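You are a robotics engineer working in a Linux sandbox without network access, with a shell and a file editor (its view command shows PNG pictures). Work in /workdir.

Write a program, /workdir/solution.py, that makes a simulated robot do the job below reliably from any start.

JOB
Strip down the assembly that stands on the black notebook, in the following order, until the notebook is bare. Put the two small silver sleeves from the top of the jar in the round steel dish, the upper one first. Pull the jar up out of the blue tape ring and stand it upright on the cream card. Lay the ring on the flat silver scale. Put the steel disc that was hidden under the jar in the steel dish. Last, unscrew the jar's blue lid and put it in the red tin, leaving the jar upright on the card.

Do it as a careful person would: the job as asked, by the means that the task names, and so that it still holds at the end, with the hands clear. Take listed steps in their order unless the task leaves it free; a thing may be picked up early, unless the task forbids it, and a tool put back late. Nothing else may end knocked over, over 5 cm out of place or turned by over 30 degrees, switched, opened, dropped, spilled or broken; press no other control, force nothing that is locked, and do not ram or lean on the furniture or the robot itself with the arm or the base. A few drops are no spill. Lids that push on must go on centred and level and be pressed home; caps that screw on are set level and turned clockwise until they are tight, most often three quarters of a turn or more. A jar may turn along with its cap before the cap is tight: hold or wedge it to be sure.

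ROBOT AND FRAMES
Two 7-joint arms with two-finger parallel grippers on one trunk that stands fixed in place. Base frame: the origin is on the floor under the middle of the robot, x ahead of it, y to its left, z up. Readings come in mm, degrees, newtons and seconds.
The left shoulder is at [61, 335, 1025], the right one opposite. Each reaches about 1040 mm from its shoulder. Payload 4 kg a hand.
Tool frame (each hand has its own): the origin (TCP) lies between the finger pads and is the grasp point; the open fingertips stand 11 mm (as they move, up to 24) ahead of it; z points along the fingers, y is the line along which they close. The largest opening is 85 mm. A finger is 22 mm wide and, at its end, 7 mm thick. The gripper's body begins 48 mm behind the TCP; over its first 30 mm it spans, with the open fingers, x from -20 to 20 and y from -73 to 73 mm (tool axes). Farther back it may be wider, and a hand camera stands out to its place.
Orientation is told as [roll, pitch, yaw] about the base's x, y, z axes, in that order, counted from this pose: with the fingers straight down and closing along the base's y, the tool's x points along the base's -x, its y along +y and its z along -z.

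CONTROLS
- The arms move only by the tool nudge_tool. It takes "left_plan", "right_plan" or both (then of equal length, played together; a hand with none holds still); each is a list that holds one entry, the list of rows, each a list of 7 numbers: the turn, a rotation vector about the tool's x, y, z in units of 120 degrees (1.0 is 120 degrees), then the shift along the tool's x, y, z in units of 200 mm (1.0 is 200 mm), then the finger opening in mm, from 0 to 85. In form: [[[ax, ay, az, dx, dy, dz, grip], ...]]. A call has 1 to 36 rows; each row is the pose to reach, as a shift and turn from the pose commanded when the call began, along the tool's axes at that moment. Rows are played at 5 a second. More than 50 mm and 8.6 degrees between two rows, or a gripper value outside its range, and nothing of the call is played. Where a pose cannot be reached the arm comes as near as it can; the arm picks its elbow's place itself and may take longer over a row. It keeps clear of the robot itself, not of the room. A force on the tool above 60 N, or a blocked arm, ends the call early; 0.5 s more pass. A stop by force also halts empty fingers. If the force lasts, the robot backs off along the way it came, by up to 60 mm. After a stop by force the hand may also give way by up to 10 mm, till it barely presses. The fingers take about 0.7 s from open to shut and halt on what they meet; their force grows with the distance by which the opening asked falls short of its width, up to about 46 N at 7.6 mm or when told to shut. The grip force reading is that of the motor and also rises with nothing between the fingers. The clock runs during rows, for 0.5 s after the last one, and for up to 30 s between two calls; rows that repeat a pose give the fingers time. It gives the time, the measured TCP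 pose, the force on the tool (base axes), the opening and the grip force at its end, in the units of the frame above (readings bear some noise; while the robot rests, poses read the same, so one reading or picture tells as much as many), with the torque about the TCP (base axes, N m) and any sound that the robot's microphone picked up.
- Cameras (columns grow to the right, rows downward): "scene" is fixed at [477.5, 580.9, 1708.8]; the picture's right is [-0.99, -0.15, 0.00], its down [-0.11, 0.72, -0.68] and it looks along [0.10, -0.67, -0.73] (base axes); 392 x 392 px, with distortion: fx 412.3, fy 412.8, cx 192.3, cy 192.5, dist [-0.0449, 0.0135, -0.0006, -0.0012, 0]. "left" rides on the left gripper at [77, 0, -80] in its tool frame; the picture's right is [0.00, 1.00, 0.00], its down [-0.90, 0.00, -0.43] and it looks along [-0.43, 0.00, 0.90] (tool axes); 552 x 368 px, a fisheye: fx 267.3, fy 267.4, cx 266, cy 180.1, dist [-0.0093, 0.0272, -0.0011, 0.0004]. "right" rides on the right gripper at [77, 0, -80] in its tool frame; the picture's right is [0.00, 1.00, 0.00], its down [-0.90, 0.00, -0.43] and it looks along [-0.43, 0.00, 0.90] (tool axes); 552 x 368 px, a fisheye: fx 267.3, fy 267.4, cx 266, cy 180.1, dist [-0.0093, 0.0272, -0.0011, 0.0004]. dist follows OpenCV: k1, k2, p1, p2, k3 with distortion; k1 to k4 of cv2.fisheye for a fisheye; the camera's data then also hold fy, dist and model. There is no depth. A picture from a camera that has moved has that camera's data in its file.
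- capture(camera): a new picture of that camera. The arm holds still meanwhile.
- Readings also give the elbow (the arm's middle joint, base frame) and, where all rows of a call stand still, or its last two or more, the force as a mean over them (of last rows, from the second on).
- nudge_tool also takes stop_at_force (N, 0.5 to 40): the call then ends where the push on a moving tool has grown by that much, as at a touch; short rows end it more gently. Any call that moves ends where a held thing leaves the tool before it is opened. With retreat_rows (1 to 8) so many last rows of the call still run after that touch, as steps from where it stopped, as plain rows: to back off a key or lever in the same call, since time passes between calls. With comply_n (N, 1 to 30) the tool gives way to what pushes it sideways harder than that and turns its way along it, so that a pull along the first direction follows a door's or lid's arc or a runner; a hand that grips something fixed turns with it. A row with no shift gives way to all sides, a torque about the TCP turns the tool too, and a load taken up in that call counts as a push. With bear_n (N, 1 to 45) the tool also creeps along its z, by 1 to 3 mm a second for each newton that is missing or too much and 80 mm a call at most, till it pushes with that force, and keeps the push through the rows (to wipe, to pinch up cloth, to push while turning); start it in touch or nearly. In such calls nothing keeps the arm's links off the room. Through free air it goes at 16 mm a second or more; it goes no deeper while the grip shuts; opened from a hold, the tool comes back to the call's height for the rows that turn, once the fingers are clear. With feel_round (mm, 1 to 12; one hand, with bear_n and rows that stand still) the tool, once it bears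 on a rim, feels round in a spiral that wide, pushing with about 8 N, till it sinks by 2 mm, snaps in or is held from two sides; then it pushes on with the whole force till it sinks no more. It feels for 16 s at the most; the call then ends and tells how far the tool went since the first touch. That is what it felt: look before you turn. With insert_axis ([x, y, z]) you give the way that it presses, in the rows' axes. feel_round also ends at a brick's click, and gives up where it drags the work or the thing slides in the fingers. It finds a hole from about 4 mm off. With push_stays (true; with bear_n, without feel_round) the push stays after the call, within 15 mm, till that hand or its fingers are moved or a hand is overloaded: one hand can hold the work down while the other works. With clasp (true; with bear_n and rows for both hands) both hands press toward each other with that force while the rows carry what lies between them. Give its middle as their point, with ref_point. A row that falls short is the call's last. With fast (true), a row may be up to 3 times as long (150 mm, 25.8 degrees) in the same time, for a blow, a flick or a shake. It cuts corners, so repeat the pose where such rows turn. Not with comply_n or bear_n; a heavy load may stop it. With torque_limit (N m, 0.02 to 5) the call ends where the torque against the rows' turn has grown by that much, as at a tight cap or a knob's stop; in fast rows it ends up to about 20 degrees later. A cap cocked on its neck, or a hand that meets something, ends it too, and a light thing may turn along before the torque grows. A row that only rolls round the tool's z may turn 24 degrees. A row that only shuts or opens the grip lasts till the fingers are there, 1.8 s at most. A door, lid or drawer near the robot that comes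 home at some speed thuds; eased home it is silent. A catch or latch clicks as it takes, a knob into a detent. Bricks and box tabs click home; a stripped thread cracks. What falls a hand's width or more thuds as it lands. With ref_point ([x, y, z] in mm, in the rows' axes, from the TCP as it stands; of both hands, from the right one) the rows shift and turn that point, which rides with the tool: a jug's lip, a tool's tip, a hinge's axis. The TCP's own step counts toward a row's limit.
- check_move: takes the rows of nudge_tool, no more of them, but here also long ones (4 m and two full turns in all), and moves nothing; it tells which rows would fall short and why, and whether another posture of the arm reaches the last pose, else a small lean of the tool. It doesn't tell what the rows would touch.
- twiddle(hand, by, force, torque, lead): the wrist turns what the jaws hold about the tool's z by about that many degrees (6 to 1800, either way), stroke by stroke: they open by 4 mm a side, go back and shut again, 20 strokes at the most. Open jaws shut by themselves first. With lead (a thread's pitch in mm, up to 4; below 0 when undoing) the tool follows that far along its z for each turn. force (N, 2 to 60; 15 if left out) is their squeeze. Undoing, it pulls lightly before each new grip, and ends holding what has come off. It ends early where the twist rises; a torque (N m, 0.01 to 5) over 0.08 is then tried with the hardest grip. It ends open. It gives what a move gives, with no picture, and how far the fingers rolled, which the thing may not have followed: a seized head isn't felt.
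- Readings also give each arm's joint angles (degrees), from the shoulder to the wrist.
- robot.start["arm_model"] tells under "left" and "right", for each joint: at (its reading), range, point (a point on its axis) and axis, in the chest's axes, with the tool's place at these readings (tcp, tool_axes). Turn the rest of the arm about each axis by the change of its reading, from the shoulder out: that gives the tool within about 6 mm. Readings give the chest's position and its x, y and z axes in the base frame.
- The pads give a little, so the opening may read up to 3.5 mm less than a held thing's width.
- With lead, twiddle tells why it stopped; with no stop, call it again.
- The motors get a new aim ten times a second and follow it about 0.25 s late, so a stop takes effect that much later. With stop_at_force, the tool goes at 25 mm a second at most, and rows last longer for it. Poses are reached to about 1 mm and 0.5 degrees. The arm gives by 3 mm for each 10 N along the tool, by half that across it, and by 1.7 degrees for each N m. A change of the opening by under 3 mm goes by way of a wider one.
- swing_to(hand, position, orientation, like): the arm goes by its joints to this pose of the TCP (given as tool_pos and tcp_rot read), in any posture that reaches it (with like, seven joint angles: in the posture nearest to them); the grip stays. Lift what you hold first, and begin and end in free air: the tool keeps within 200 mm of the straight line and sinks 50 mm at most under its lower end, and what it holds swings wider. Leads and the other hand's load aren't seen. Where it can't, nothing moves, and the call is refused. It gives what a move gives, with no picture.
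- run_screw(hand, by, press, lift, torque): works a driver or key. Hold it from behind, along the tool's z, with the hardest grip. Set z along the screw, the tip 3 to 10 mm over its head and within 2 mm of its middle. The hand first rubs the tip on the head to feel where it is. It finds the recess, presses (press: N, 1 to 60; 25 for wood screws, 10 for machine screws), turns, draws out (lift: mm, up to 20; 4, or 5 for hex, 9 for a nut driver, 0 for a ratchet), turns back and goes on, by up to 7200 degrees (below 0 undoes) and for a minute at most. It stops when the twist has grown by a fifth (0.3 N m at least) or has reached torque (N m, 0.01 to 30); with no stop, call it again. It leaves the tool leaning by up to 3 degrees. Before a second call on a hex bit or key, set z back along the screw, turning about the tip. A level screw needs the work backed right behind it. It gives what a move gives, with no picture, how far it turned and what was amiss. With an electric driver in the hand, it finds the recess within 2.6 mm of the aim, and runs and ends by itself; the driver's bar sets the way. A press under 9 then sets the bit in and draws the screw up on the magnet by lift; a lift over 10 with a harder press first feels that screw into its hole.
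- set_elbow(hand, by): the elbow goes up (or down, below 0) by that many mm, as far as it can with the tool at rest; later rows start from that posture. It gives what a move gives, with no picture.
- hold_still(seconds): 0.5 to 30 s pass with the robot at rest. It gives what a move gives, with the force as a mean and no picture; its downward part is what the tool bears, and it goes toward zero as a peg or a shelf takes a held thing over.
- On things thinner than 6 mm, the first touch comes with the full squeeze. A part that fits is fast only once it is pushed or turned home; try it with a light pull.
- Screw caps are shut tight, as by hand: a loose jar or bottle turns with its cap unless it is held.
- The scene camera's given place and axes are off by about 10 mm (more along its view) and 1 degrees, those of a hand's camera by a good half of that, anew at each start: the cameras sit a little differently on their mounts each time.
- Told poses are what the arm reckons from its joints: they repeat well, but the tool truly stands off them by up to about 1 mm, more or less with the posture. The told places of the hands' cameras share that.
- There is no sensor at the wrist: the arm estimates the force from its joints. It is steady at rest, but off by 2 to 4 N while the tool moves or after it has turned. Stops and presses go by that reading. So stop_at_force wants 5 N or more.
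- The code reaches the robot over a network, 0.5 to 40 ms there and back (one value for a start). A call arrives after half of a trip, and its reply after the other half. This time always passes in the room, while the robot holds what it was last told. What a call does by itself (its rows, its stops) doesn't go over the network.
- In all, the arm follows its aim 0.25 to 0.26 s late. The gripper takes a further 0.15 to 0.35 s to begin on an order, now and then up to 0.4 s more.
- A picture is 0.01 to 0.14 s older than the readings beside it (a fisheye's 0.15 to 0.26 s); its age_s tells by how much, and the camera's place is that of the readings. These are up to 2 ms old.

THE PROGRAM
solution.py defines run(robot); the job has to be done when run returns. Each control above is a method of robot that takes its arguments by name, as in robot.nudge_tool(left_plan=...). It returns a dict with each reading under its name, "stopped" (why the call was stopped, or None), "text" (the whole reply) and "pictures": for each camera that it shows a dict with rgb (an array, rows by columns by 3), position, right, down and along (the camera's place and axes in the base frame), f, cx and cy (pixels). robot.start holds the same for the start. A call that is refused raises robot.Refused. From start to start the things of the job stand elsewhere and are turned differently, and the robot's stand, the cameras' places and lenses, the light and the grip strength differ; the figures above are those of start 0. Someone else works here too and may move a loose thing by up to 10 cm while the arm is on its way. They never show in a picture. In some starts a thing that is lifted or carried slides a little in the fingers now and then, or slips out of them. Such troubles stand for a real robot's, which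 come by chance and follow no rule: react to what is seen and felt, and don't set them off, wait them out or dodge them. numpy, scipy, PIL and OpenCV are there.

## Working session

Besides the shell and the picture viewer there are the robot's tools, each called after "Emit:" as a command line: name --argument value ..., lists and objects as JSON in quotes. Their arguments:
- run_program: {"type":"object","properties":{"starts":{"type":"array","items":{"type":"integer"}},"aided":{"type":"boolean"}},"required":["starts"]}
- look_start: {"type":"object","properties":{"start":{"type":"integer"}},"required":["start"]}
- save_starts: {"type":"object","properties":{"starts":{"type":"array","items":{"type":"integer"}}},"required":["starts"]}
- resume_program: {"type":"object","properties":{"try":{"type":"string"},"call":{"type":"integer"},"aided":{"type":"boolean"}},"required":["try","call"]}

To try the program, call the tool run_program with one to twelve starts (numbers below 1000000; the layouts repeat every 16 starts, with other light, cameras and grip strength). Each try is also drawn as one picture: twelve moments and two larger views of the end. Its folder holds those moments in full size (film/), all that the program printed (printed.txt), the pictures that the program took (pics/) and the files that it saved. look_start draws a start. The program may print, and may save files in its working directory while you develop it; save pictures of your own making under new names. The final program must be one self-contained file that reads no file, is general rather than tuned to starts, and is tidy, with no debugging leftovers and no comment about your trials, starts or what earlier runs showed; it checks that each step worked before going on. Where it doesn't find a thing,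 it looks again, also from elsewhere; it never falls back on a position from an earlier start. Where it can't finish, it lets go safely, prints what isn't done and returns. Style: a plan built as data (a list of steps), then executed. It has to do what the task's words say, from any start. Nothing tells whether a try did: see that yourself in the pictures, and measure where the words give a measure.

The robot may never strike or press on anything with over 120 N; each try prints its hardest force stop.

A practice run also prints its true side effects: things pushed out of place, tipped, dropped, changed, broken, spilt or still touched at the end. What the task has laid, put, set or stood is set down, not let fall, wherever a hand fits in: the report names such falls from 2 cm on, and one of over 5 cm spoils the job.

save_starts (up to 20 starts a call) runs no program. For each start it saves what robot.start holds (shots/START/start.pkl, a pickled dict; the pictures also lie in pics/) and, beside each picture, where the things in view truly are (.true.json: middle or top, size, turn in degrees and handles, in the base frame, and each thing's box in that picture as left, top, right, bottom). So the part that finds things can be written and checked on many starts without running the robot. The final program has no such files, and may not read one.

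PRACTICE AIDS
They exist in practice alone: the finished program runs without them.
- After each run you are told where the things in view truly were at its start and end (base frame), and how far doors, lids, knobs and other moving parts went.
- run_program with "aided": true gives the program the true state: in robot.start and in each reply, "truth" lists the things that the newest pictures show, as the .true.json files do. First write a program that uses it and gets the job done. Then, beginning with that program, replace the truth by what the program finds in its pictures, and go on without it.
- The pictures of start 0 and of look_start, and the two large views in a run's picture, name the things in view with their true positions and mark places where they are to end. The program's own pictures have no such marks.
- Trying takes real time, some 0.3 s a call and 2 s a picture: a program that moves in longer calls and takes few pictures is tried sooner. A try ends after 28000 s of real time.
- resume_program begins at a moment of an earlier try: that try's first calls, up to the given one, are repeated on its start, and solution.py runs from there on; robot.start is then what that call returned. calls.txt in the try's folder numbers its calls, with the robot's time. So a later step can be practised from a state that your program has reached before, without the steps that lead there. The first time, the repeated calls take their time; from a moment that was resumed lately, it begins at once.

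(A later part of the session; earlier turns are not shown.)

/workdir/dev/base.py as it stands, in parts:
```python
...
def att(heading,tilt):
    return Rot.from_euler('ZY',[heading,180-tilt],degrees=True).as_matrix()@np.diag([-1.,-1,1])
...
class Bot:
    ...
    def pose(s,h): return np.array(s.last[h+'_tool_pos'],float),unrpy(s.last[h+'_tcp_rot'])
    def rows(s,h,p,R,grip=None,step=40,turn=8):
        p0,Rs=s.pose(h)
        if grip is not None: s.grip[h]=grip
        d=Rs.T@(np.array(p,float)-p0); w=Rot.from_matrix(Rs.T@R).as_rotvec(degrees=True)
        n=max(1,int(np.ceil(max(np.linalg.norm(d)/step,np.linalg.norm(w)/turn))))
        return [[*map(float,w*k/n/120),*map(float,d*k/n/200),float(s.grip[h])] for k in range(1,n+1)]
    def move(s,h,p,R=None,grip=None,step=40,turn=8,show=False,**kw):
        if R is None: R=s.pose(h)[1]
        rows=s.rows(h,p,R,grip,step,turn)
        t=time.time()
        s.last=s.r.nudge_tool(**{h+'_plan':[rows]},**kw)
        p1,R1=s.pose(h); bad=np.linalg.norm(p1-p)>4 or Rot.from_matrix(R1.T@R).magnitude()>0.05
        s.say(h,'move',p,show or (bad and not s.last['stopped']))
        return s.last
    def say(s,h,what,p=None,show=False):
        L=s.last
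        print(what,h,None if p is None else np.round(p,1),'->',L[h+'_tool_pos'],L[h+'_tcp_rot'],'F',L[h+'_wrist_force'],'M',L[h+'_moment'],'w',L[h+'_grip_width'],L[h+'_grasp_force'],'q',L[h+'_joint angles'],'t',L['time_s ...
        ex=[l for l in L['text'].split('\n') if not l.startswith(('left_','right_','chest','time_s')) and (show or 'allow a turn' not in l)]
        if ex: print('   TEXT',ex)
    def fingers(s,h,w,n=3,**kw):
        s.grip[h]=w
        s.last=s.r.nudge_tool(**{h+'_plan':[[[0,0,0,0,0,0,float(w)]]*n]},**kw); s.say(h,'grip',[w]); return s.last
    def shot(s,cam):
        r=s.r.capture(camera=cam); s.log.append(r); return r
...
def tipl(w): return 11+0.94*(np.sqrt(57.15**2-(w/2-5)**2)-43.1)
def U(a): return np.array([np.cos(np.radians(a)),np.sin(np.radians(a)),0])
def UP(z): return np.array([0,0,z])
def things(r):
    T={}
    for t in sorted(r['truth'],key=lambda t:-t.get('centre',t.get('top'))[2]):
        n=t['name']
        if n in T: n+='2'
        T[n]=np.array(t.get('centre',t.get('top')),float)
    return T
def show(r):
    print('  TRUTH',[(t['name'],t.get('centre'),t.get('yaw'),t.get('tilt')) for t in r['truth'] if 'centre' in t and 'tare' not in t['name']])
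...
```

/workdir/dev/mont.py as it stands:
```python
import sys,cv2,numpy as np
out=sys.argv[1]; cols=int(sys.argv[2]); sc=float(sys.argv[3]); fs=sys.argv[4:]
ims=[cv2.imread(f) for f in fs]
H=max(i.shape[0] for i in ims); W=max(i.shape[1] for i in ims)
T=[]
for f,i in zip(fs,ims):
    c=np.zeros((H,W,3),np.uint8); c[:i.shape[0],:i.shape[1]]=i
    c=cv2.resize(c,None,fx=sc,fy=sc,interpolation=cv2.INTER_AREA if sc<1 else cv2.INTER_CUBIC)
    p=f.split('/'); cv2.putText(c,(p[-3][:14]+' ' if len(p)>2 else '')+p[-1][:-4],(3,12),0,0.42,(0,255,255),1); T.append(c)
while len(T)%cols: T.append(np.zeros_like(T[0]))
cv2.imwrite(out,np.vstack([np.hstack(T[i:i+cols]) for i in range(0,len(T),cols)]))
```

View /workdir/m1.png

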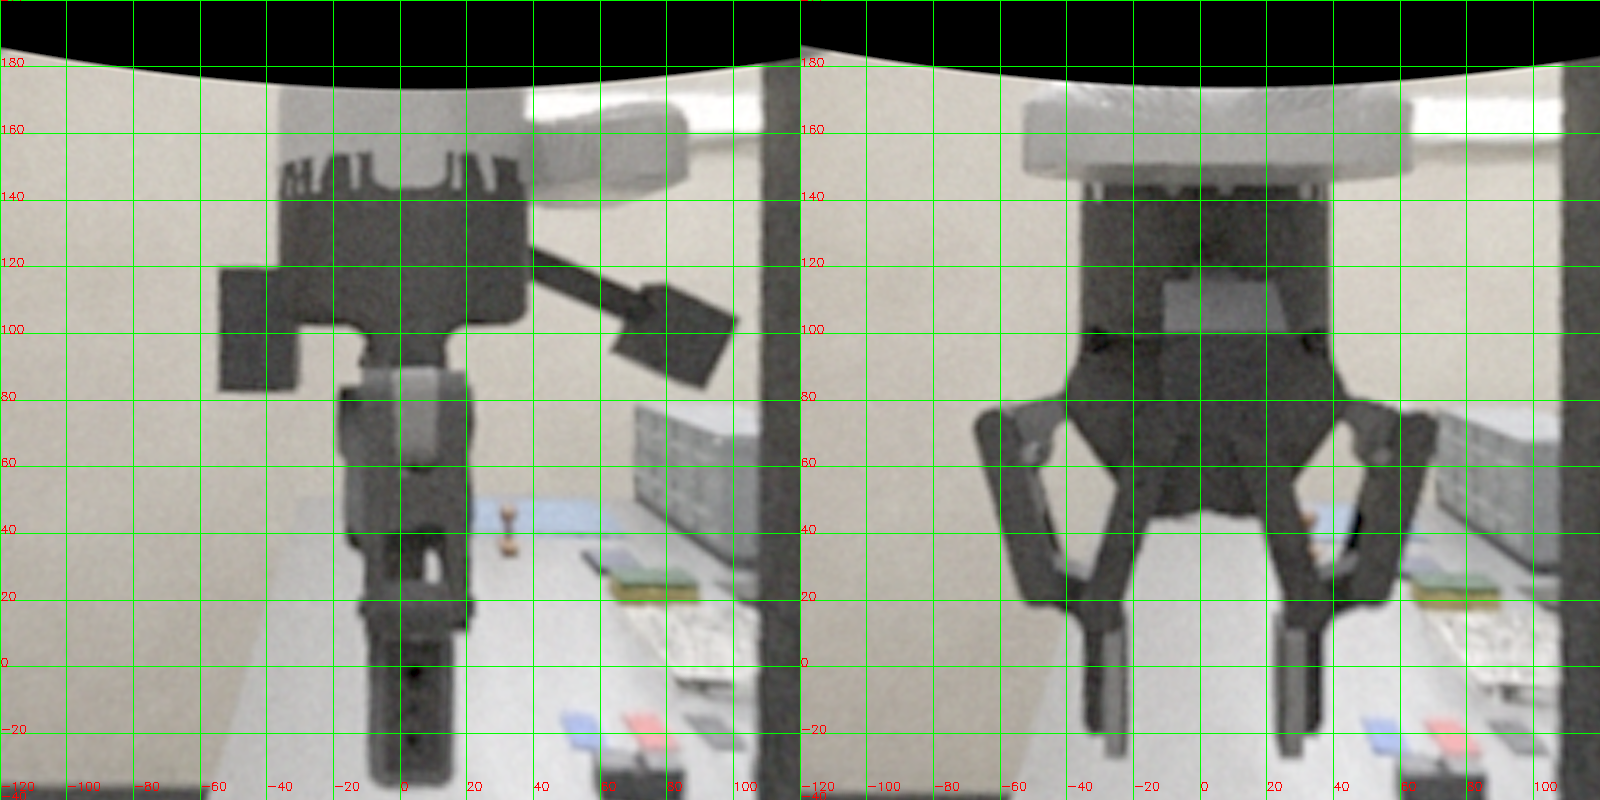

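```bash
cd /workdir/dev; cat > e3.py <<'E'
def run(robot):
    b=Bot(robot); T=things(robot.start)
    b.move('left',[400,300,1170],att(270,0))
    b.move('left',[560,330,1150],att(0,25))
    b.move('right',[400,-300,1170],att(90,0))
    b.move('right',[560,-330,1150],att(0,25))
    for h,name in(('left','steel dish'),('right','reject tin')):
        D=T[name]; sg=1
        b.move(h,[D[0],D[1],1000],att(0,0),grip=22)
        for w,zt,far in ((10,906,34),(10,916,34),(10,926,34),(10,932,35),(44,906,22),(44,916,22),(44,926,22),(44,932,24),(57,907,13),(57,925,15)):
            b.move(h,[D[0],D[1],970],att(0,0),grip=w);b.fingers(h,w)
            b.move(h,[D[0],D[1],zt+tipl(w)],att(0,0),step=10,stop_at_force=8)
            b.move(h,[D[0]+sg*far,D[1],zt+tipl(w)],att(0,0),step=2)
            r=b.shot(h); D=things(r)[name]; p=b.pose(h)[0]
            off=np.abs(p-D)[:2]
            print('PROBE',name,w,zt,'tipz',round(p[2]-tipl(w),1),'off',(p-D)[:2].round(1),'R',np.hypot(off[0]+11,w/2+7.3+off[1]).round(1),np.hypot(off[0]+11,w/2+7.3).round(1))
            b.move(h,[D[0],D[1],zt+tipl(w)],att(0,0),step=5)
            sg=-sg
        b.move(h,[D[0],D[1],1000],att(0,0))
        b.move(h,[560,np.sign(D[1])*330,1150],att(0,25))
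E
cat base.py e3.py > ../solution.py
```

```text
(no output)
```

Emit:
run_program --starts '[0]' --aided true

```text
start 0: the program ran to its end; ended at 188 s after 130 calls; force stops 0; side effects: dish was pushed out of place; reject tin was pushed out of place; reject tin is still touched; dish is still touched; picture: runs/004_start0/film.png
truly, at the start (base frame, mm): aluminium spacer middle [670.0, -6.0, 1046.0], turned -90.0 degrees; steel dish middle [661.0, 210.0, 918.0], turned 131.0 degrees; aluminium spacer middle [670.0, -6.0, 1026.0], turned -90.0 degrees; sample jar middle [670.0, -6.0, 969.0], turned -90.0 degrees; route card middle [526.0, -213.0, 900.0], turned 92.0 degrees; masking tape middle [670.0, -6.0, 925.0], turned -90.0 degrees; parts scale pan top [688.0, -366.0, 918.0], turned -90.0 degrees; steel disc middle [670.0, -6.0, 919.0], turned -90.0 degrees; reject tin middle [668.0, -197.0, 918.0], turned 101.0 degrees; jar lid middle [670.0, -6.0, 1009.0], turned -90.0 degrees; parts scale tare button middle [584.0, -421.0, 919.0], slid to -0.0 (shut 0.0, open 2.0); notebook middle [670.0, -6.0, 906.0], turned -90.0 degrees
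truly, at the end (base frame, mm): aluminium spacer middle [670.0, -6.0, 1046.0], turned -90.0 degrees; steel dish middle [563.0, 330.0, 1142.0], turned 126.0 degrees; aluminium spacer middle [670.0, -6.0, 1026.0], turned -90.0 degrees; sample jar middle [670.0, -6.0, 969.0], turned -90.0 degrees; route card middle [526.0, -213.0, 900.0], turned 92.0 degrees; masking tape middle [670.0, -6.0, 925.0], turned -90.0 degrees; parts scale pan top [688.0, -366.0, 918.0], turned -90.0 degrees; steel disc middle [670.0, -6.0, 919.0], turned -90.0 degrees; reject tin middle [563.0, -331.0, 1141.0], turned 101.0 degrees; parts scale tare button middle [584.0, -421.0, 919.0], slid to -0.0 (shut 0.0, open 2.0); parts scale middle [670.0, -366.0, 909.0], turned -90.0 degrees; jar lid middle [670.0, -6.0, 1009.0], turned -90.0 degrees; notebook middle [670.0, -6.0, 906.0], turned -90.0 degrees; orange switch cable middle [913.0, -554.0, 1069.0]
truly, parts that move: parts scale tare button slides from 0 (shut) to 2 (open) mm: -0 at the start, -0 to -0 on the way, -0 at the end
57.1 0.1 q [19.8, 48.4, 20.6, 47.5, -14.9, 86.2, -4.5] t 173.1 stop None []
move right [ 671.  -199.   926.5] -> [671.7, -199.5, 947.9] [0.0, -0.1, -179.8] F [-0.2, 2.6, -0.4] M [-0.37, -0.07, 0.24] w 57.1 0.1 q [19.6, 48.9, 20.0, 50.5, -15.1, 82.7, -4.0] t 175.1 stop stopped in row 4 (right hand): the force on the tool changed by as much as was asked; the commanded pose now lies on the row's line, as far along as the tool got []
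   TEXT ["stopped in row 4 (right hand): the force on the tool changed by as much as was asked; the commanded pose now lies on the row's line, as far along as the tool got"]
move right [ 684.  -199.   926.5] -> [683.1, -198.7, 929.5] [-0.1, 0.0, -179.8] F [-2.4, 2.6, 3.4] M [-0.41, -0.24, 0.06] w 57.6 0.0 q [19.0, 51.3, 19.6, 49.0, -15.5, 81.7, -3.9] t 178.2 stop None []
PROBE reject tin 57 907 tipz 910.0 off [2.1 1.3] R 39.3 38.1
move right [ 681.  -200.   926.5] -> [681.8, -200.1, 926.1] [-0.1, 0.1, 179.7] F [-0.6, 4.3, 4.3] M [-0.52, -0.11, 0.11] w 57.6 0.0 q [19.1, 51.1, 19.7, 50.2, -15.6, 80.7, -4.1] t 179.0 stop None []
move right [ 681. -200.  970.] -> [680.0, -200.1, 967.7] [0.4, -0.1, -179.9] F [0.4, 3.1, 0.6] M [-0.4, 0.04, -0.02] w 57.1 0.1 q [18.8, 49.9, 19.8, 44.7, -14.7, 87.3, -4.8] t 179.9 stop None []
grip right [57] -> [680.0, -199.3, 967.5] [0.4, -0.1, -179.9] F [-0.2, 3.1, -0.2] M [-0.49, 0.01, -0.01] w 57.1 0.2 q [18.8, 50.0, 19.8, 44.6, -14.7, 87.4, -4.9] t 181.1 stop None []
move right [ 681.  -200.   944.5] -> [681.7, -199.8, 944.1] [-0.1, -0.2, -179.9] F [-1.8, -1.4, -1.3] M [0.34, -0.32, 0.13] w 57.1 0.1 q [18.6, 50.7, 19.3, 47.5, -15.0, 83.9, -4.3] t 182.5 stop None []
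move right [ 666.  -200.   944.5] -> [666.1, -199.9, 945.3] [-0.2, 0.3, -179.9] F [-1.5, -1.2, -2.1] M [0.21, -0.36, 0.18] w 57.1 0.1 q [19.8, 47.5, 19.3, 53.8, -14.5, 80.3, -4.0] t 184.6 stop None []
PROBE reject tin 57 925 tipz 925.8 off [2.1 0.1] R 38.2 38.1
move right [ 664.  -200.   944.5] -> [663.6, -200.5, 944.5] [-0.1, -0.2, -179.9] F [-1.9, -1.1, 0.4] M [0.2, -0.3, 0.1] w 57.1 0.0 q [19.8, 47.6, 19.3, 53.7, -14.4, 80.8, -4.0] t 185.4 stop None []
move right [ 664. -200. 1000.] -> [663.8, -200.5, 1000.0] [0.4, 0.3, 179.5] F [-1.0, -0.9, -1.8] M [0.16, -0.19, 0.21] w 57.1 0.0 q [19.3, 46.2, 19.6, 46.1, -13.6, 89.2, -5.8] t 186.3 stop None []
move right [ 560. -330. 1150.] -> [560.9, -331.3, 1149.2] [0.0, 24.9, -179.9] F [-1.4, 0.0, -0.7] M [0.02, -0.33, 0.16] w 57.1 0.1 q [18.8, 7.6, 22.7, 85.0, -4.8, 63.2, 4.5] t 188.1 stop None []
```

```bash
cd /workdir/runs/004_start0; grep PROBE printed.txt; grep -c "stop stopped" printed.txt
cd /workdir/dev; cat > e4.py <<'E'
def run(robot):
    b=Bot(robot); J=np.array([527.,-213,0])
    b.move('right',[600,-400,1150],att(20,25),grip=70)
    def chk(h,p,R,w):
        return robot.check_move(**{h+'_plan':[b.rows(h,p,R,w,step=100,turn=20)]})['text']
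    for th,z in ((78,945),):
        R=att(-55,th); g=J+UP(z)-R[:,2]*(tipl(64)-10)
        b.move('left',g-U(-55)*110+UP(60),R,grip=85)
        b.move('left',g-U(-55)*110,R,step=10,stop_at_force=8); show(b.shot('left'))
        b.move('left',g,R,step=10,stop_at_force=8); b.fingers('left',0); show(b.shot('left'))
        for t2 in (0,15,30):
            for hd in range(-60,181,30):
                R2=att(hd,t2); g2=J+UP(983)-R2[:,2]*(tipl(54)-7)
                print('CHK',t2,hd,chk('right',g2,R2,62)[:260])
E
cat base.py e4.py > ../solution.py
```

```text
PROBE steel dish 10 906 tipz 905.5 off [23.6  0.1] R 36.8 36.7
PROBE steel dish 10 916 tipz 916.6 off [-25.4   0.4] R 38.6 38.4
PROBE steel dish 10 926 tipz 927.1 off [27.7  0.8] R 40.9 40.6
PROBE steel dish 10 932 tipz 932.4 off [-27.7  -0.6] R 40.8 40.6
PROBE steel dish 44 906 tipz 906.4 off [7.6 0.5] R 35.1 34.7
PROBE steel dish 44 916 tipz 915.8 off [-10.4   0.9] R 37.0 36.3
PROBE steel dish 44 926 tipz 927.1 off [16.  -0.1] R 39.9 39.8
PROBE steel dish 44 932 tipz 932.4 off [-18.    0.3] R 41.4 41.2
PROBE steel dish 57 907 tipz 906.4 off [ 2.1 -0.3] R 38.4 38.1
PROBE steel dish 57 925 tipz 925.6 off [1.2 0.5] R 38.3 37.8
PROBE reject tin 10 906 tipz 905.8 off [24.4  0.6] R 37.7 37.5
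PROBE reject tin 10 916 tipz 915.7 off [-25.7   0. ] R 38.7 38.7
PROBE reject tin 10 926 tipz 926.5 off [27.6  0.5] R 40.7 40.5
PROBE reject tin 10 932 tipz 932.3 off [-28.5  -0.7] R 41.6 41.4
PROBE reject tin 44 906 tipz 906.3 off [8.4 0.1] R 35.2 35.1
PROBE reject tin 44 916 tipz 916.5 off [-10.5   0.2] R 36.5 36.3
PROBE reject tin 44 926 tipz 926.2 off [15.7 -0.1] R 39.7 39.6
PROBE reject tin 44 932 tipz 932.2 off [-17.9  -0.1] R 41.2 41.2
PROBE reject tin 57 907 tipz 910.0 off [2.1 1.3] R 39.3 38.1
PROBE reject tin 57 925 tipz 925.8 off [2.1 0.1] R 38.2 38.1
1
```

Emit:
resume_program --try "003_start0" --call 101 --aided true

```text
start 0: the program ran to its end; ended at 160 s after 34 calls; force stops 0; side effects: jar is still touched; picture: runs/005_start0/film.png
truly, at the start (base frame, mm): aluminium spacer middle [670.0, -6.0, 1046.0], turned -90.0 degrees; steel dish middle [661.0, 210.0, 918.0], turned 131.0 degrees; aluminium spacer middle [670.0, -6.0, 1026.0], turned -90.0 degrees; sample jar middle [670.0, -6.0, 969.0], turned -90.0 degrees; route card middle [526.0, -213.0, 900.0], turned 92.0 degrees; masking tape middle [670.0, -6.0, 925.0], turned -90.0 degrees; parts scale pan top [688.0, -366.0, 918.0], turned -90.0 degrees; steel disc middle [670.0, -6.0, 919.0], turned -90.0 degrees; reject tin middle [668.0, -197.0, 918.0], turned 101.0 degrees; jar lid middle [670.0, -6.0, 1009.0], turned -90.0 degrees; parts scale tare button middle [584.0, -421.0, 919.0], slid to -0.0 (shut 0.0, open 2.0); notebook middle [670.0, -6.0, 906.0], turned -90.0 degrees
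truly, at the end (base frame, mm): aluminium spacer middle [679.0, 229.0, 914.0], turned -57.0 degrees; steel dish middle [664.0, 208.0, 918.0], turned 132.0 degrees; aluminium spacer middle [674.0, 190.0, 914.0], turned -102.0 degrees; sample jar middle [526.0, -213.0, 944.0], turned -104.0 degrees; route card middle [526.0, -213.0, 900.0], turned 92.0 degrees; masking tape middle [688.0, -367.0, 930.0], turned -120.0 degrees; parts scale pan top [688.0, -366.0, 918.0], turned -90.0 degrees; steel disc middle [649.0, 213.0, 910.0], turned -66.0 degrees; reject tin middle [668.0, -197.0, 918.0], turned 101.0 degrees; jar lid middle [526.0, -213.0, 984.0], turned -104.0 degrees; parts scale middle [670.0, -366.0, 909.0], turned -90.0 degrees; parts scale tare button middle [584.0, -421.0, 919.0], slid to -0.0 (shut 0.0, open 2.0); notebook middle [670.0, -6.0, 906.0], turned -90.0 degrees; orange switch cable middle [913.0, -554.0, 1069.0]
truly, parts that move: parts scale tare button slides from 0 (shut) to 2 (open) mm: -0 at the start, -0 to -0 on the way, -0 at the end; start button slides from 0 (shut) to 4 (open) mm: -0 at the start, -0 to -0 on the way, -0 at the end; laser switch turns from 0 (shut) to 90 (open) degrees: 90 at the start, 90 to 90 on the way, 90 at the end

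  TRUTH [('aluminium spacer', [679.0, 229.0, 914.0], -57.0, 0), ('steel dish', [664.0, 208.0, 918.0], 132.0, 0), ('aluminium spacer', [674.0, 190.0, 914.0], -102.0, 0), ('sample jar', [527.0, -213.0, 944.0], -104.0, 0), ('route card', [526.0, -213.0, 900.0], 92.0, 0), ('masking tape', [688.0, -367.0, 930.0], -120.0, 0), ('steel disc', [649.0, 213.0, 910.0], -66.0, 0), ('reject tin', [668.0, -197.0, 918.0], 101.0, 0), ('jar lid', [527.0, -213.0, 984.0], -104.0, 0), ('notebook', [670.0, -6.0, 906.0], -90.0, 0), ('parts scale', [670.0, -366.0, 909.0], -90.0, 0), ('orange switch cable', [913.0, -554.0, 1069.0], None, None)]
move left [ 522.6 -206.7  946.6] -> [522.2, -207.1, 946.6] [0.0, 77.9, 124.9] F [0.4, 0.5, 1.5] M [0.16, 0.11, -0.05] w 85.2 0.0 q [6.8, 70.5, -63.1, 112.9, -2.7, -55.8, 59.9] t 157.8 stop None []
grip left [0] -> [522.1, -206.9, 946.9] [0.0, 77.9, 124.8] F [0.4, 0.8, 1.3] M [0.17, 0.16, -0.11] w 62.4 45.2 q [6.8, 70.5, -63.1, 112.9, -2.7, -55.8, 59.9] t 159.7 stop None []
  TRUTH [('aluminium spacer', [679.0, 229.0, 914.0], -57.0, 0), ('steel dish', [664.0, 208.0, 918.0], 132.0, 0), ('aluminium spacer', [674.0, 190.0, 914.0], -102.0, 0), ('sample jar', [526.0, -213.0, 944.0], -104.0, 0), ('route card', [526.0, -213.0, 900.0], 92.0, 0), ('masking tape', [688.0, -367.0, 930.0], -120.0, 0), ('steel disc', [649.0, 213.0, 910.0], -66.0, 0), ('reject tin', [668.0, -197.0, 918.0], 101.0, 0), ('jar lid', [526.0, -213.0, 984.0], -104.0, 0), ('parts scale', [670.0, -366.0, 909.0], -90.0, 0), ('notebook', [670.0, -6.0, 906.0], -90.0, 0), ('orange switch cable', [913.0, -554.0, 1069.0], None, None)]
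CHK 0 -60 every row is in reach
CHK 0 -30 every row is in reach
CHK 0 0 every row is in reach
CHK 0 30 every row is in reach
CHK 0 60 every row is in reach
CHK 0 90 every row is in reach
CHK 0 120 every row is in reach
CHK 0 150 every row is in reach
CHK 0 180 every row is in reach
CHK 15 -60 every row is in reach
CHK 15 -30 every row is in reach
CHK 15 0 every row is in reach
CHK 15 30 every row is in reach
CHK 15 60 every row is in reach
CHK 15 90 every row is in reach
CHK 15 120 every row is in reach
CHK 15 150 every row is in reach
CHK 15 180 every row is in reach
CHK 30 -60 every row is in reach
CHK 30 -30 every row is in reach
CHK 30 0 every row is in reach
CHK 30 30 every row is in reach
CHK 30 60 every row is in reach
CHK 30 90 every row is in reach
CHK 30 120 every row is in reach
CHK 30 150 every row is in reach
CHK 30 180 every row is in reach
```

```bash
cd /workdir/runs/005_start0; grep -v "TRUTH\|CHK" printed.txt | cut -c1-260; cat calls.txt | sed -n 100,112p; python3 /workdir/dev/mont.py /workdir/m1.png 2 1.3 $(ls pics/*.png | grep -v /000 | tail -2) film/11*.png
```

```text
move right [ 600 -400 1150] -> [599.9, -400.9, 1148.7] [0.0, 25.0, -160.2] F [-0.3, 0.4, -0.4] M [0.03, -0.23, 0.0] w 70.3 0.0 q [-8.7, 16.2, 10.0, 73.9, -18.8, 70.7, 40.8] t 144.6 stop None []
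move left [ 459.5 -116.6 1006.6] -> [460.7, -116.2, 1007.3] [0.7, 78.2, 125.9] F [0.1, 0.2, -0.8] M [0.02, -0.26, 0.27] w 85.2 0.0 q [-3.3, 60.2, -70.0, 132.4, -8.0, -63.1, 57.9] t 149.1 stop None []
move left [ 459.5 -116.6  946.6] -> [459.6, -116.6, 947.0] [0.7, 78.2, 125.9] F [0.1, -0.5, -0.9] M [-0.21, 0.0, 0.03] w 85.2 0.1 q [-0.1, 69.9, -63.4, 133.1, 0.9, -70.3, 59.0] t 152.8 stop None []
move left [ 522.6 -206.7  946.6] -> [522.2, -207.1, 946.6] [0.0, 77.9, 124.9] F [0.4, 0.5, 1.5] M [0.16, 0.11, -0.05] w 85.2 0.0 q [6.8, 70.5, -63.1, 112.9, -2.7, -55.8, 59.9] t 157.8 stop None []
grip left [0] -> [522.1, -206.9, 946.9] [0.0, 77.9, 124.8] F [0.4, 0.8, 1.3] M [0.17, 0.16, -0.11] w 62.4 45.2 q [6.8, 70.5, -63.1, 112.9, -2.7, -55.8, 59.9] t 159.7 stop None []
100 142.4 s nudge_tool
101 142.5 s capture
102 144.6 s nudge_tool
103 149.1 s nudge_tool
104 152.8 s nudge_tool
105 152.8 s capture
106 157.8 s nudge_tool
107 159.7 s nudge_tool
108 159.7 s capture
109 159.8 s check_move
110 159.8 s check_move
111 159.8 s check_move
112 159.8 s check_move
```

View /workdir/m1.png

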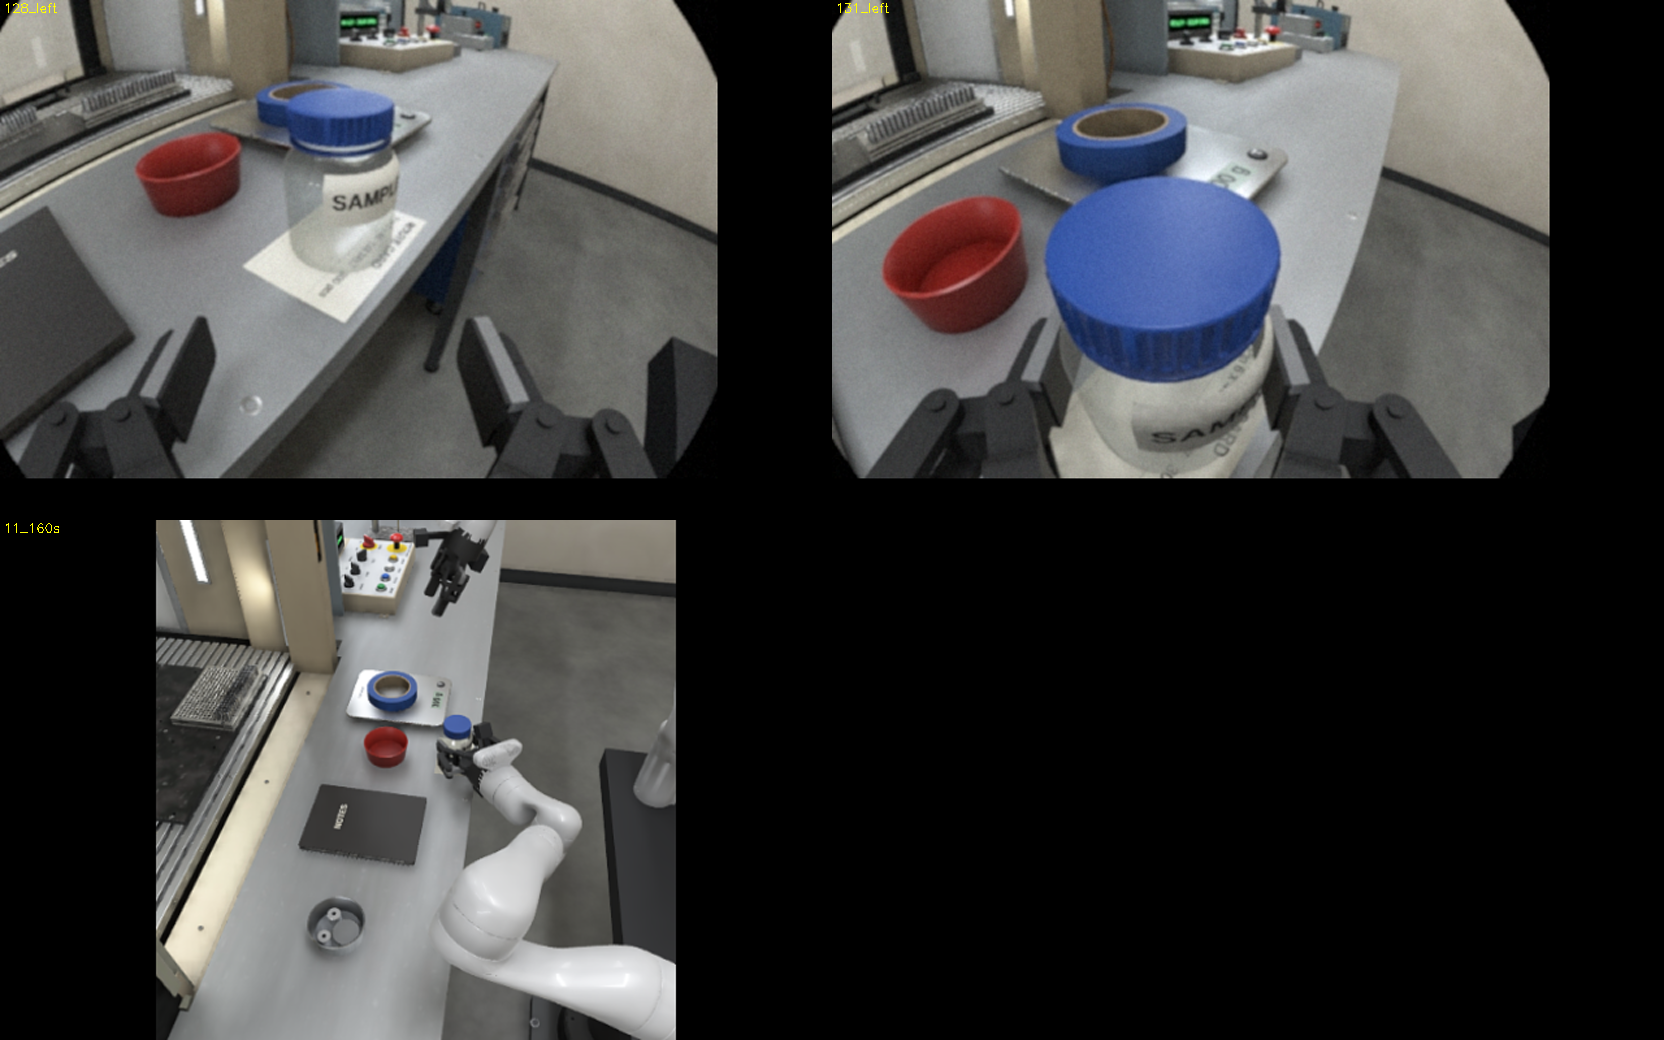

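```bash
cd /workdir/dev; cat > clear.py <<'E'
from base import *
from scipy.spatial import cKDTree
def box(x,y,z,s=5):
    g=[np.linspace(a,b,max(2,int((b-a)/s)+1)) for a,b in(x,y,z)]
    return np.stack(np.meshgrid(*g),-1).reshape(-1,3)
def cyl(r,z):
    a=np.linspace(0,2*np.pi,48); return np.array([[r*np.cos(t),r*np.sin(t),k] for t in a for k in np.arange(z[0],z[1],5)])
def hand(w):
    t=tipl(w); P=[]
    for s in(1,-1):
        P.append(box((-11,11),(w/2,w/2+7.5),(t-38,t),3)*[1,s,1])
        P.append(box((-14,14),(w/2,w/2+33),(t-55,t-38))*[1,s,1])
    P+=[box((-20,20),(-73,73),(-88,-35)),box((-15,15),(-38,38),(-105,-80)),cyl(38,(-150,-100)),cyl(46,(-350,-150)),box((-55,-30),(-15,15),(-120,-83)),box((38,87),(-50,50),(-170,-142))]
    c,s=np.cos(np.radians(25.5)),np.sin(np.radians(25.5))
    B=box((-15,15),(-15,15),(-24,0),4); P.append(np.stack([77+B[:,0]*c-B[:,2]*s,B[:,1],-80+B[:,0]*s+B[:,2]*c-3],-1))
    P.append(box((38,75),(-5,5),(-125,-105)))
    return np.vstack(P)
if __name__=='__main__':
  for th,z,back in((78,945,10),(82,950,8),(72,940,8)):
    R=att(0,th); g=UP(z)-R[:,2]*(tipl(64)-back); H=hand(63)@R.T+g; tr=cKDTree(H)
    print('holder',th,z,'lowest',H[:,2].min().round(1))
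    print('   ',list(range(0,181,15)))
    for t2 in(0,10,15,20,25,30,35):
        row=[]
        for hd in range(0,181,15):
            R2=att(hd,t2); g2=UP(985)-R2[:,2]*(tipl(54)-6)
            row.append(int(tr.query(hand(62)@R2.T+g2)[0].min()))
        print(t2,row)
E
python3 clear.py
```

```text
holder 78 945 lowest 910.1
    [0, 15, 30, 45, 60, 75, 90, 105, 120, 135, 150, 165, 180]
0 [20, 16, 11, 7, 1, 0, 1, 0, 1, 7, 11, 11, 12]
10 [11, 10, 11, 3, 0, 0, 1, 0, 8, 9, 12, 18, 22]
15 [1, 1, 9, 1, 0, 0, 0, 0, 8, 10, 13, 19, 22]
20 [0, 1, 3, 0, 0, 0, 1, 3, 8, 11, 14, 19, 22]
25 [0, 0, 0, 0, 0, 0, 1, 4, 8, 11, 14, 19, 21]
30 [0, 0, 0, 0, 0, 0, 0, 3, 7, 11, 15, 18, 20]
35 [0, 0, 0, 0, 0, 0, 1, 3, 7, 10, 15, 17, 19]
holder 82 950 lowest 908.5
    [0, 15, 30, 45, 60, 75, 90, 105, 120, 135, 150, 165, 180]
0 [17, 14, 12, 8, 4, 2, 1, 2, 4, 8, 12, 10, 10]
10 [16, 13, 11, 8, 0, 1, 1, 0, 7, 9, 14, 16, 19]
15 [7, 7, 10, 2, 0, 0, 0, 2, 7, 9, 14, 16, 18]
20 [1, 1, 9, 1, 0, 0, 1, 6, 8, 10, 14, 15, 17]
25 [0, 1, 3, 0, 0, 1, 1, 5, 8, 10, 13, 15, 16]
30 [0, 0, 0, 0, 0, 0, 0, 5, 9, 9, 12, 14, 15]
35 [0, 0, 0, 0, 0, 1, 3, 5, 8, 8, 12, 13, 14]
holder 72 940 lowest 916.4
    [0, 15, 30, 45, 60, 75, 90, 105, 120, 135, 150, 165, 180]
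0 [20, 17, 10, 8, 1, 0, 0, 0, 1, 8, 10, 13, 13]
10 [1, 2, 7, 0, 0, 0, 0, 0, 5, 9, 12, 18, 20]
15 [0, 1, 2, 0, 0, 0, 0, 0, 8, 10, 12, 18, 24]
20 [0, 0, 0, 0, 0, 0, 0, 2, 8, 10, 13, 19, 25]
25 [0, 0, 0, 0, 0, 0, 1, 3, 7, 11, 14, 19, 26]
30 [0, 0, 0, 0, 0, 0, 1, 3, 7, 11, 15, 20, 25]
35 [0, 0, 0, 0, 0, 0, 1, 2, 6, 11, 16, 21, 24]
```

```bash
cd /workdir/dev; cat > e5.py <<'E'
def run(robot):
    b=Bot(robot); J=np.array([526.,-213,0]); b.grip['left']=0
    h='right'; th=12; z=985
    def P(hd,dz=0): 
        R=att(hd,th); return J+UP(z+dz)-R[:,2]*(tipl(54)-6),R
    def arc(a,c,w,dz0=0,dz1=0,**kw):
        p0,R0_=b.pose(h); rows=[]; n=int(abs(c-a)/7)+1; b.grip[h]=w
        for k in range(1,n+1):
            p,R=P(a+(c-a)*k/n,dz0+(dz1-dz0)*k/n)
            rows.append([*map(float,Rot.from_matrix(R0_.T@R).as_rotvec(degrees=True)/120),*map(float,R0_.T@(p-p0)/200),float(w)])
        b.last=robot.nudge_tool(right_plan=[rows],**kw); b.say(h,'arc'); b.say('left','   ')
    def tr():
        r=b.shot(h); print('TRUTH',[(t['name'],t['centre'],t['yaw'],t['tilt']) for t in r['truth'] if 'jar' in t['name'] or 'card' in t['name']])
    p,R=P(85)
    b.move(h,p+UP(110)-U(85)*50,R,grip=64); b.move(h,p+UP(40)-U(85)*10,R,step=10,stop_at_force=8); tr()
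    b.move(h,p,R,step=5,stop_at_force=8); 
    for k in range(8):
        b.fingers(h,0); arc(85,105,0,0,0.2);  arc(105,165,0,0.2,0.7); tr()
        p,R=P(165,0.7)
        r=b.move(h,p+UP(12),R,step=1.5,stop_at_force=6); b.say('left','   '); tr()
        if not r['stopped']: break
        b.move(h,p,R,step=3)
        b.fingers(h,64); z+=0.7
        arc(165,85,64)
    b.move(h,p+UP(30),R,step=5,stop_at_force=8); tr(); b.shot('left'); b.shot('scene')
E
cat base.py e5.py > ../solution.py
```

```text
(no output)
```

Emit:
resume_program --try "005_start0" --call 108 --aided true

```text
start 0: the program ran to its end; ended at 215 s after 41 calls; force stops 0; side effects: jar is still touched; jar/cap is still touched; picture: runs/006_start0/film.png
truly, at the start (base frame, mm): aluminium spacer middle [670.0, -6.0, 1046.0], turned -90.0 degrees; steel dish middle [661.0, 210.0, 918.0], turned 131.0 degrees; aluminium spacer middle [670.0, -6.0, 1026.0], turned -90.0 degrees; sample jar middle [670.0, -6.0, 969.0], turned -90.0 degrees; route card middle [526.0, -213.0, 900.0], turned 92.0 degrees; masking tape middle [670.0, -6.0, 925.0], turned -90.0 degrees; parts scale pan top [688.0, -366.0, 918.0], turned -90.0 degrees; steel disc middle [670.0, -6.0, 919.0], turned -90.0 degrees; reject tin middle [668.0, -197.0, 918.0], turned 101.0 degrees; jar lid middle [670.0, -6.0, 1009.0], turned -90.0 degrees; parts scale tare button middle [584.0, -421.0, 919.0], slid to -0.0 (shut 0.0, open 2.0); notebook middle [670.0, -6.0, 906.0], turned -90.0 degrees
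truly, at the end (base frame, mm): aluminium spacer middle [679.0, 229.0, 914.0], turned -57.0 degrees; steel dish middle [664.0, 208.0, 918.0], turned 132.0 degrees; aluminium spacer middle [674.0, 190.0, 914.0], turned -102.0 degrees; sample jar middle [527.0, -214.0, 954.0], turned -104.0 degrees; route card middle [526.0, -213.0, 900.0], turned 92.0 degrees; masking tape middle [688.0, -367.0, 930.0], turned -120.0 degrees; parts scale pan top [688.0, -366.0, 918.0], turned -90.0 degrees; steel disc middle [649.0, 213.0, 910.0], turned -66.0 degrees; reject tin middle [668.0, -197.0, 918.0], turned 101.0 degrees; jar lid middle [526.0, -213.0, 1026.0], turned -143.0 degrees; parts scale middle [670.0, -366.0, 909.0], turned -90.0 degrees; parts scale tare button middle [584.0, -421.0, 919.0], slid to -0.0 (shut 0.0, open 2.0); notebook middle [670.0, -6.0, 906.0], turned -90.0 degrees
truly, parts that move: parts scale tare button slides from 0 (shut) to 2 (open) mm: -0 at the start, -0 to -0 on the way, -0 at the end
op None []
grip right [64] -> [528.7, -212.7, 1001.1] [0.4, 12.4, -15.0] F [1.7, 0.6, 0.0] M [-0.16, 0.26, 0.03] w 64.0 0.0 q [-1.9, 36.0, -23.2, 68.4, 6.3, 88.1, 145.8] t 203.5 stop None []
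arc right None -> [525.4, -216.2, 1001.1] [-0.2, 11.9, -95.0] F [2.1, -1.9, -0.4] M [-0.03, 0.23, 0.4] w 64.0 0.1 q [0.5, 24.0, -8.3, 86.0, -8.9, 68.0, 80.2] t 206.4 stop None []
    left None -> [522.2, -207.9, 956.7] [0.5, 78.4, 125.1] F [0.2, 1.3, 1.2] M [0.25, 0.19, -0.3] w 62.4 45.2 q [6.6, 69.5, -63.4, 112.8, -2.9, -55.2, 59.4] t 206.4 stop None []
grip right [0] -> [526.0, -216.4, 1001.1] [-0.1, 11.9, -95.0] F [2.1, -0.3, 1.0] M [-0.29, 0.22, 0.27] w 53.5 45.2 q [0.4, 24.0, -8.4, 86.0, -8.8, 68.0, 80.2] t 208.1 stop None []
arc right None -> [527.2, -216.5, 1001.4] [0.0, 12.2, -75.0] F [0.4, -2.4, 4.5] M [0.04, -0.01, 0.2] w 53.5 45.1 q [-2.4, 27.3, -12.9, 81.2, -6.5, 73.4, 97.7] t 209.3 stop None []
    left None -> [522.2, -208.0, 956.2] [-0.6, 78.2, 124.1] F [-1.3, 1.3, -1.7] M [0.12, 0.12, -0.02] w 62.4 45.8 q [6.8, 69.3, -63.3, 112.8, -3.3, -55.2, 59.6] t 209.3 stop None []
arc right None -> [528.5, -213.3, 1001.4] [-0.3, 11.8, -14.9] F [0.9, -3.2, 2.2] M [0.18, -0.02, -0.13] w 53.5 45.6 q [-1.6, 35.9, -23.4, 68.6, 7.2, 88.0, 145.4] t 211.6 stop None []
    left None -> [522.1, -207.2, 956.0] [0.2, 78.4, 124.9] F [-2.5, 3.4, -0.7] M [0.22, 0.09, 0.02] w 62.4 44.8 q [6.6, 69.6, -63.3, 113.0, -2.7, -55.4, 59.4] t 211.6 stop None []
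TRUTH [('sample jar', [526.0, -213.0, 953.0], -104.0, 0), ('route card', [526.0, -213.0, 900.0], 92.0, 0), ('jar lid', [526.0, -213.0, 996.0], -143.0, 0)]
move right [ 528.8 -213.8 1013.6] -> [528.9, -213.1, 1013.6] [0.2, 12.0, -14.8] F [-2.2, 0.0, -0.5] M [-0.14, -0.17, -0.02] w 53.5 45.2 q [-1.9, 35.5, -23.7, 67.0, 6.7, 89.9, 145.6] t 213.9 stop None []
    left None -> [522.2, -207.8, 956.5] [0.4, 78.4, 125.1] F [0.2, 0.7, 1.5] M [0.37, 0.22, -0.06] w 62.4 45.2 q [6.6, 69.5, -63.4, 112.8, -2.9, -55.2, 59.4] t 213.9 stop None []
TRUTH [('sample jar', [527.0, -214.0, 954.0], -104.0, 0), ('route card', [526.0, -213.0, 900.0], 92.0, 0), ('jar lid', [526.0, -213.0, 1009.0], -143.0, 0)]
move right [ 528.8 -213.8 1031.6] -> [528.4, -214.2, 1031.2] [0.2, 12.0, -14.8] F [2.0, 1.7, 1.2] M [-0.12, 0.18, 0.2] w 53.5 44.8 q [-1.8, 35.0, -23.8, 64.6, 6.5, 92.8, 145.6] t 215.3 stop None []
TRUTH [('sample jar', [527.0, -214.0, 954.0], -104.0, 0), ('route card', [526.0, -213.0, 900.0], 92.0, 0), ('jar lid', [526.0, -213.0, 1026.0], -143.0, 0)]
```

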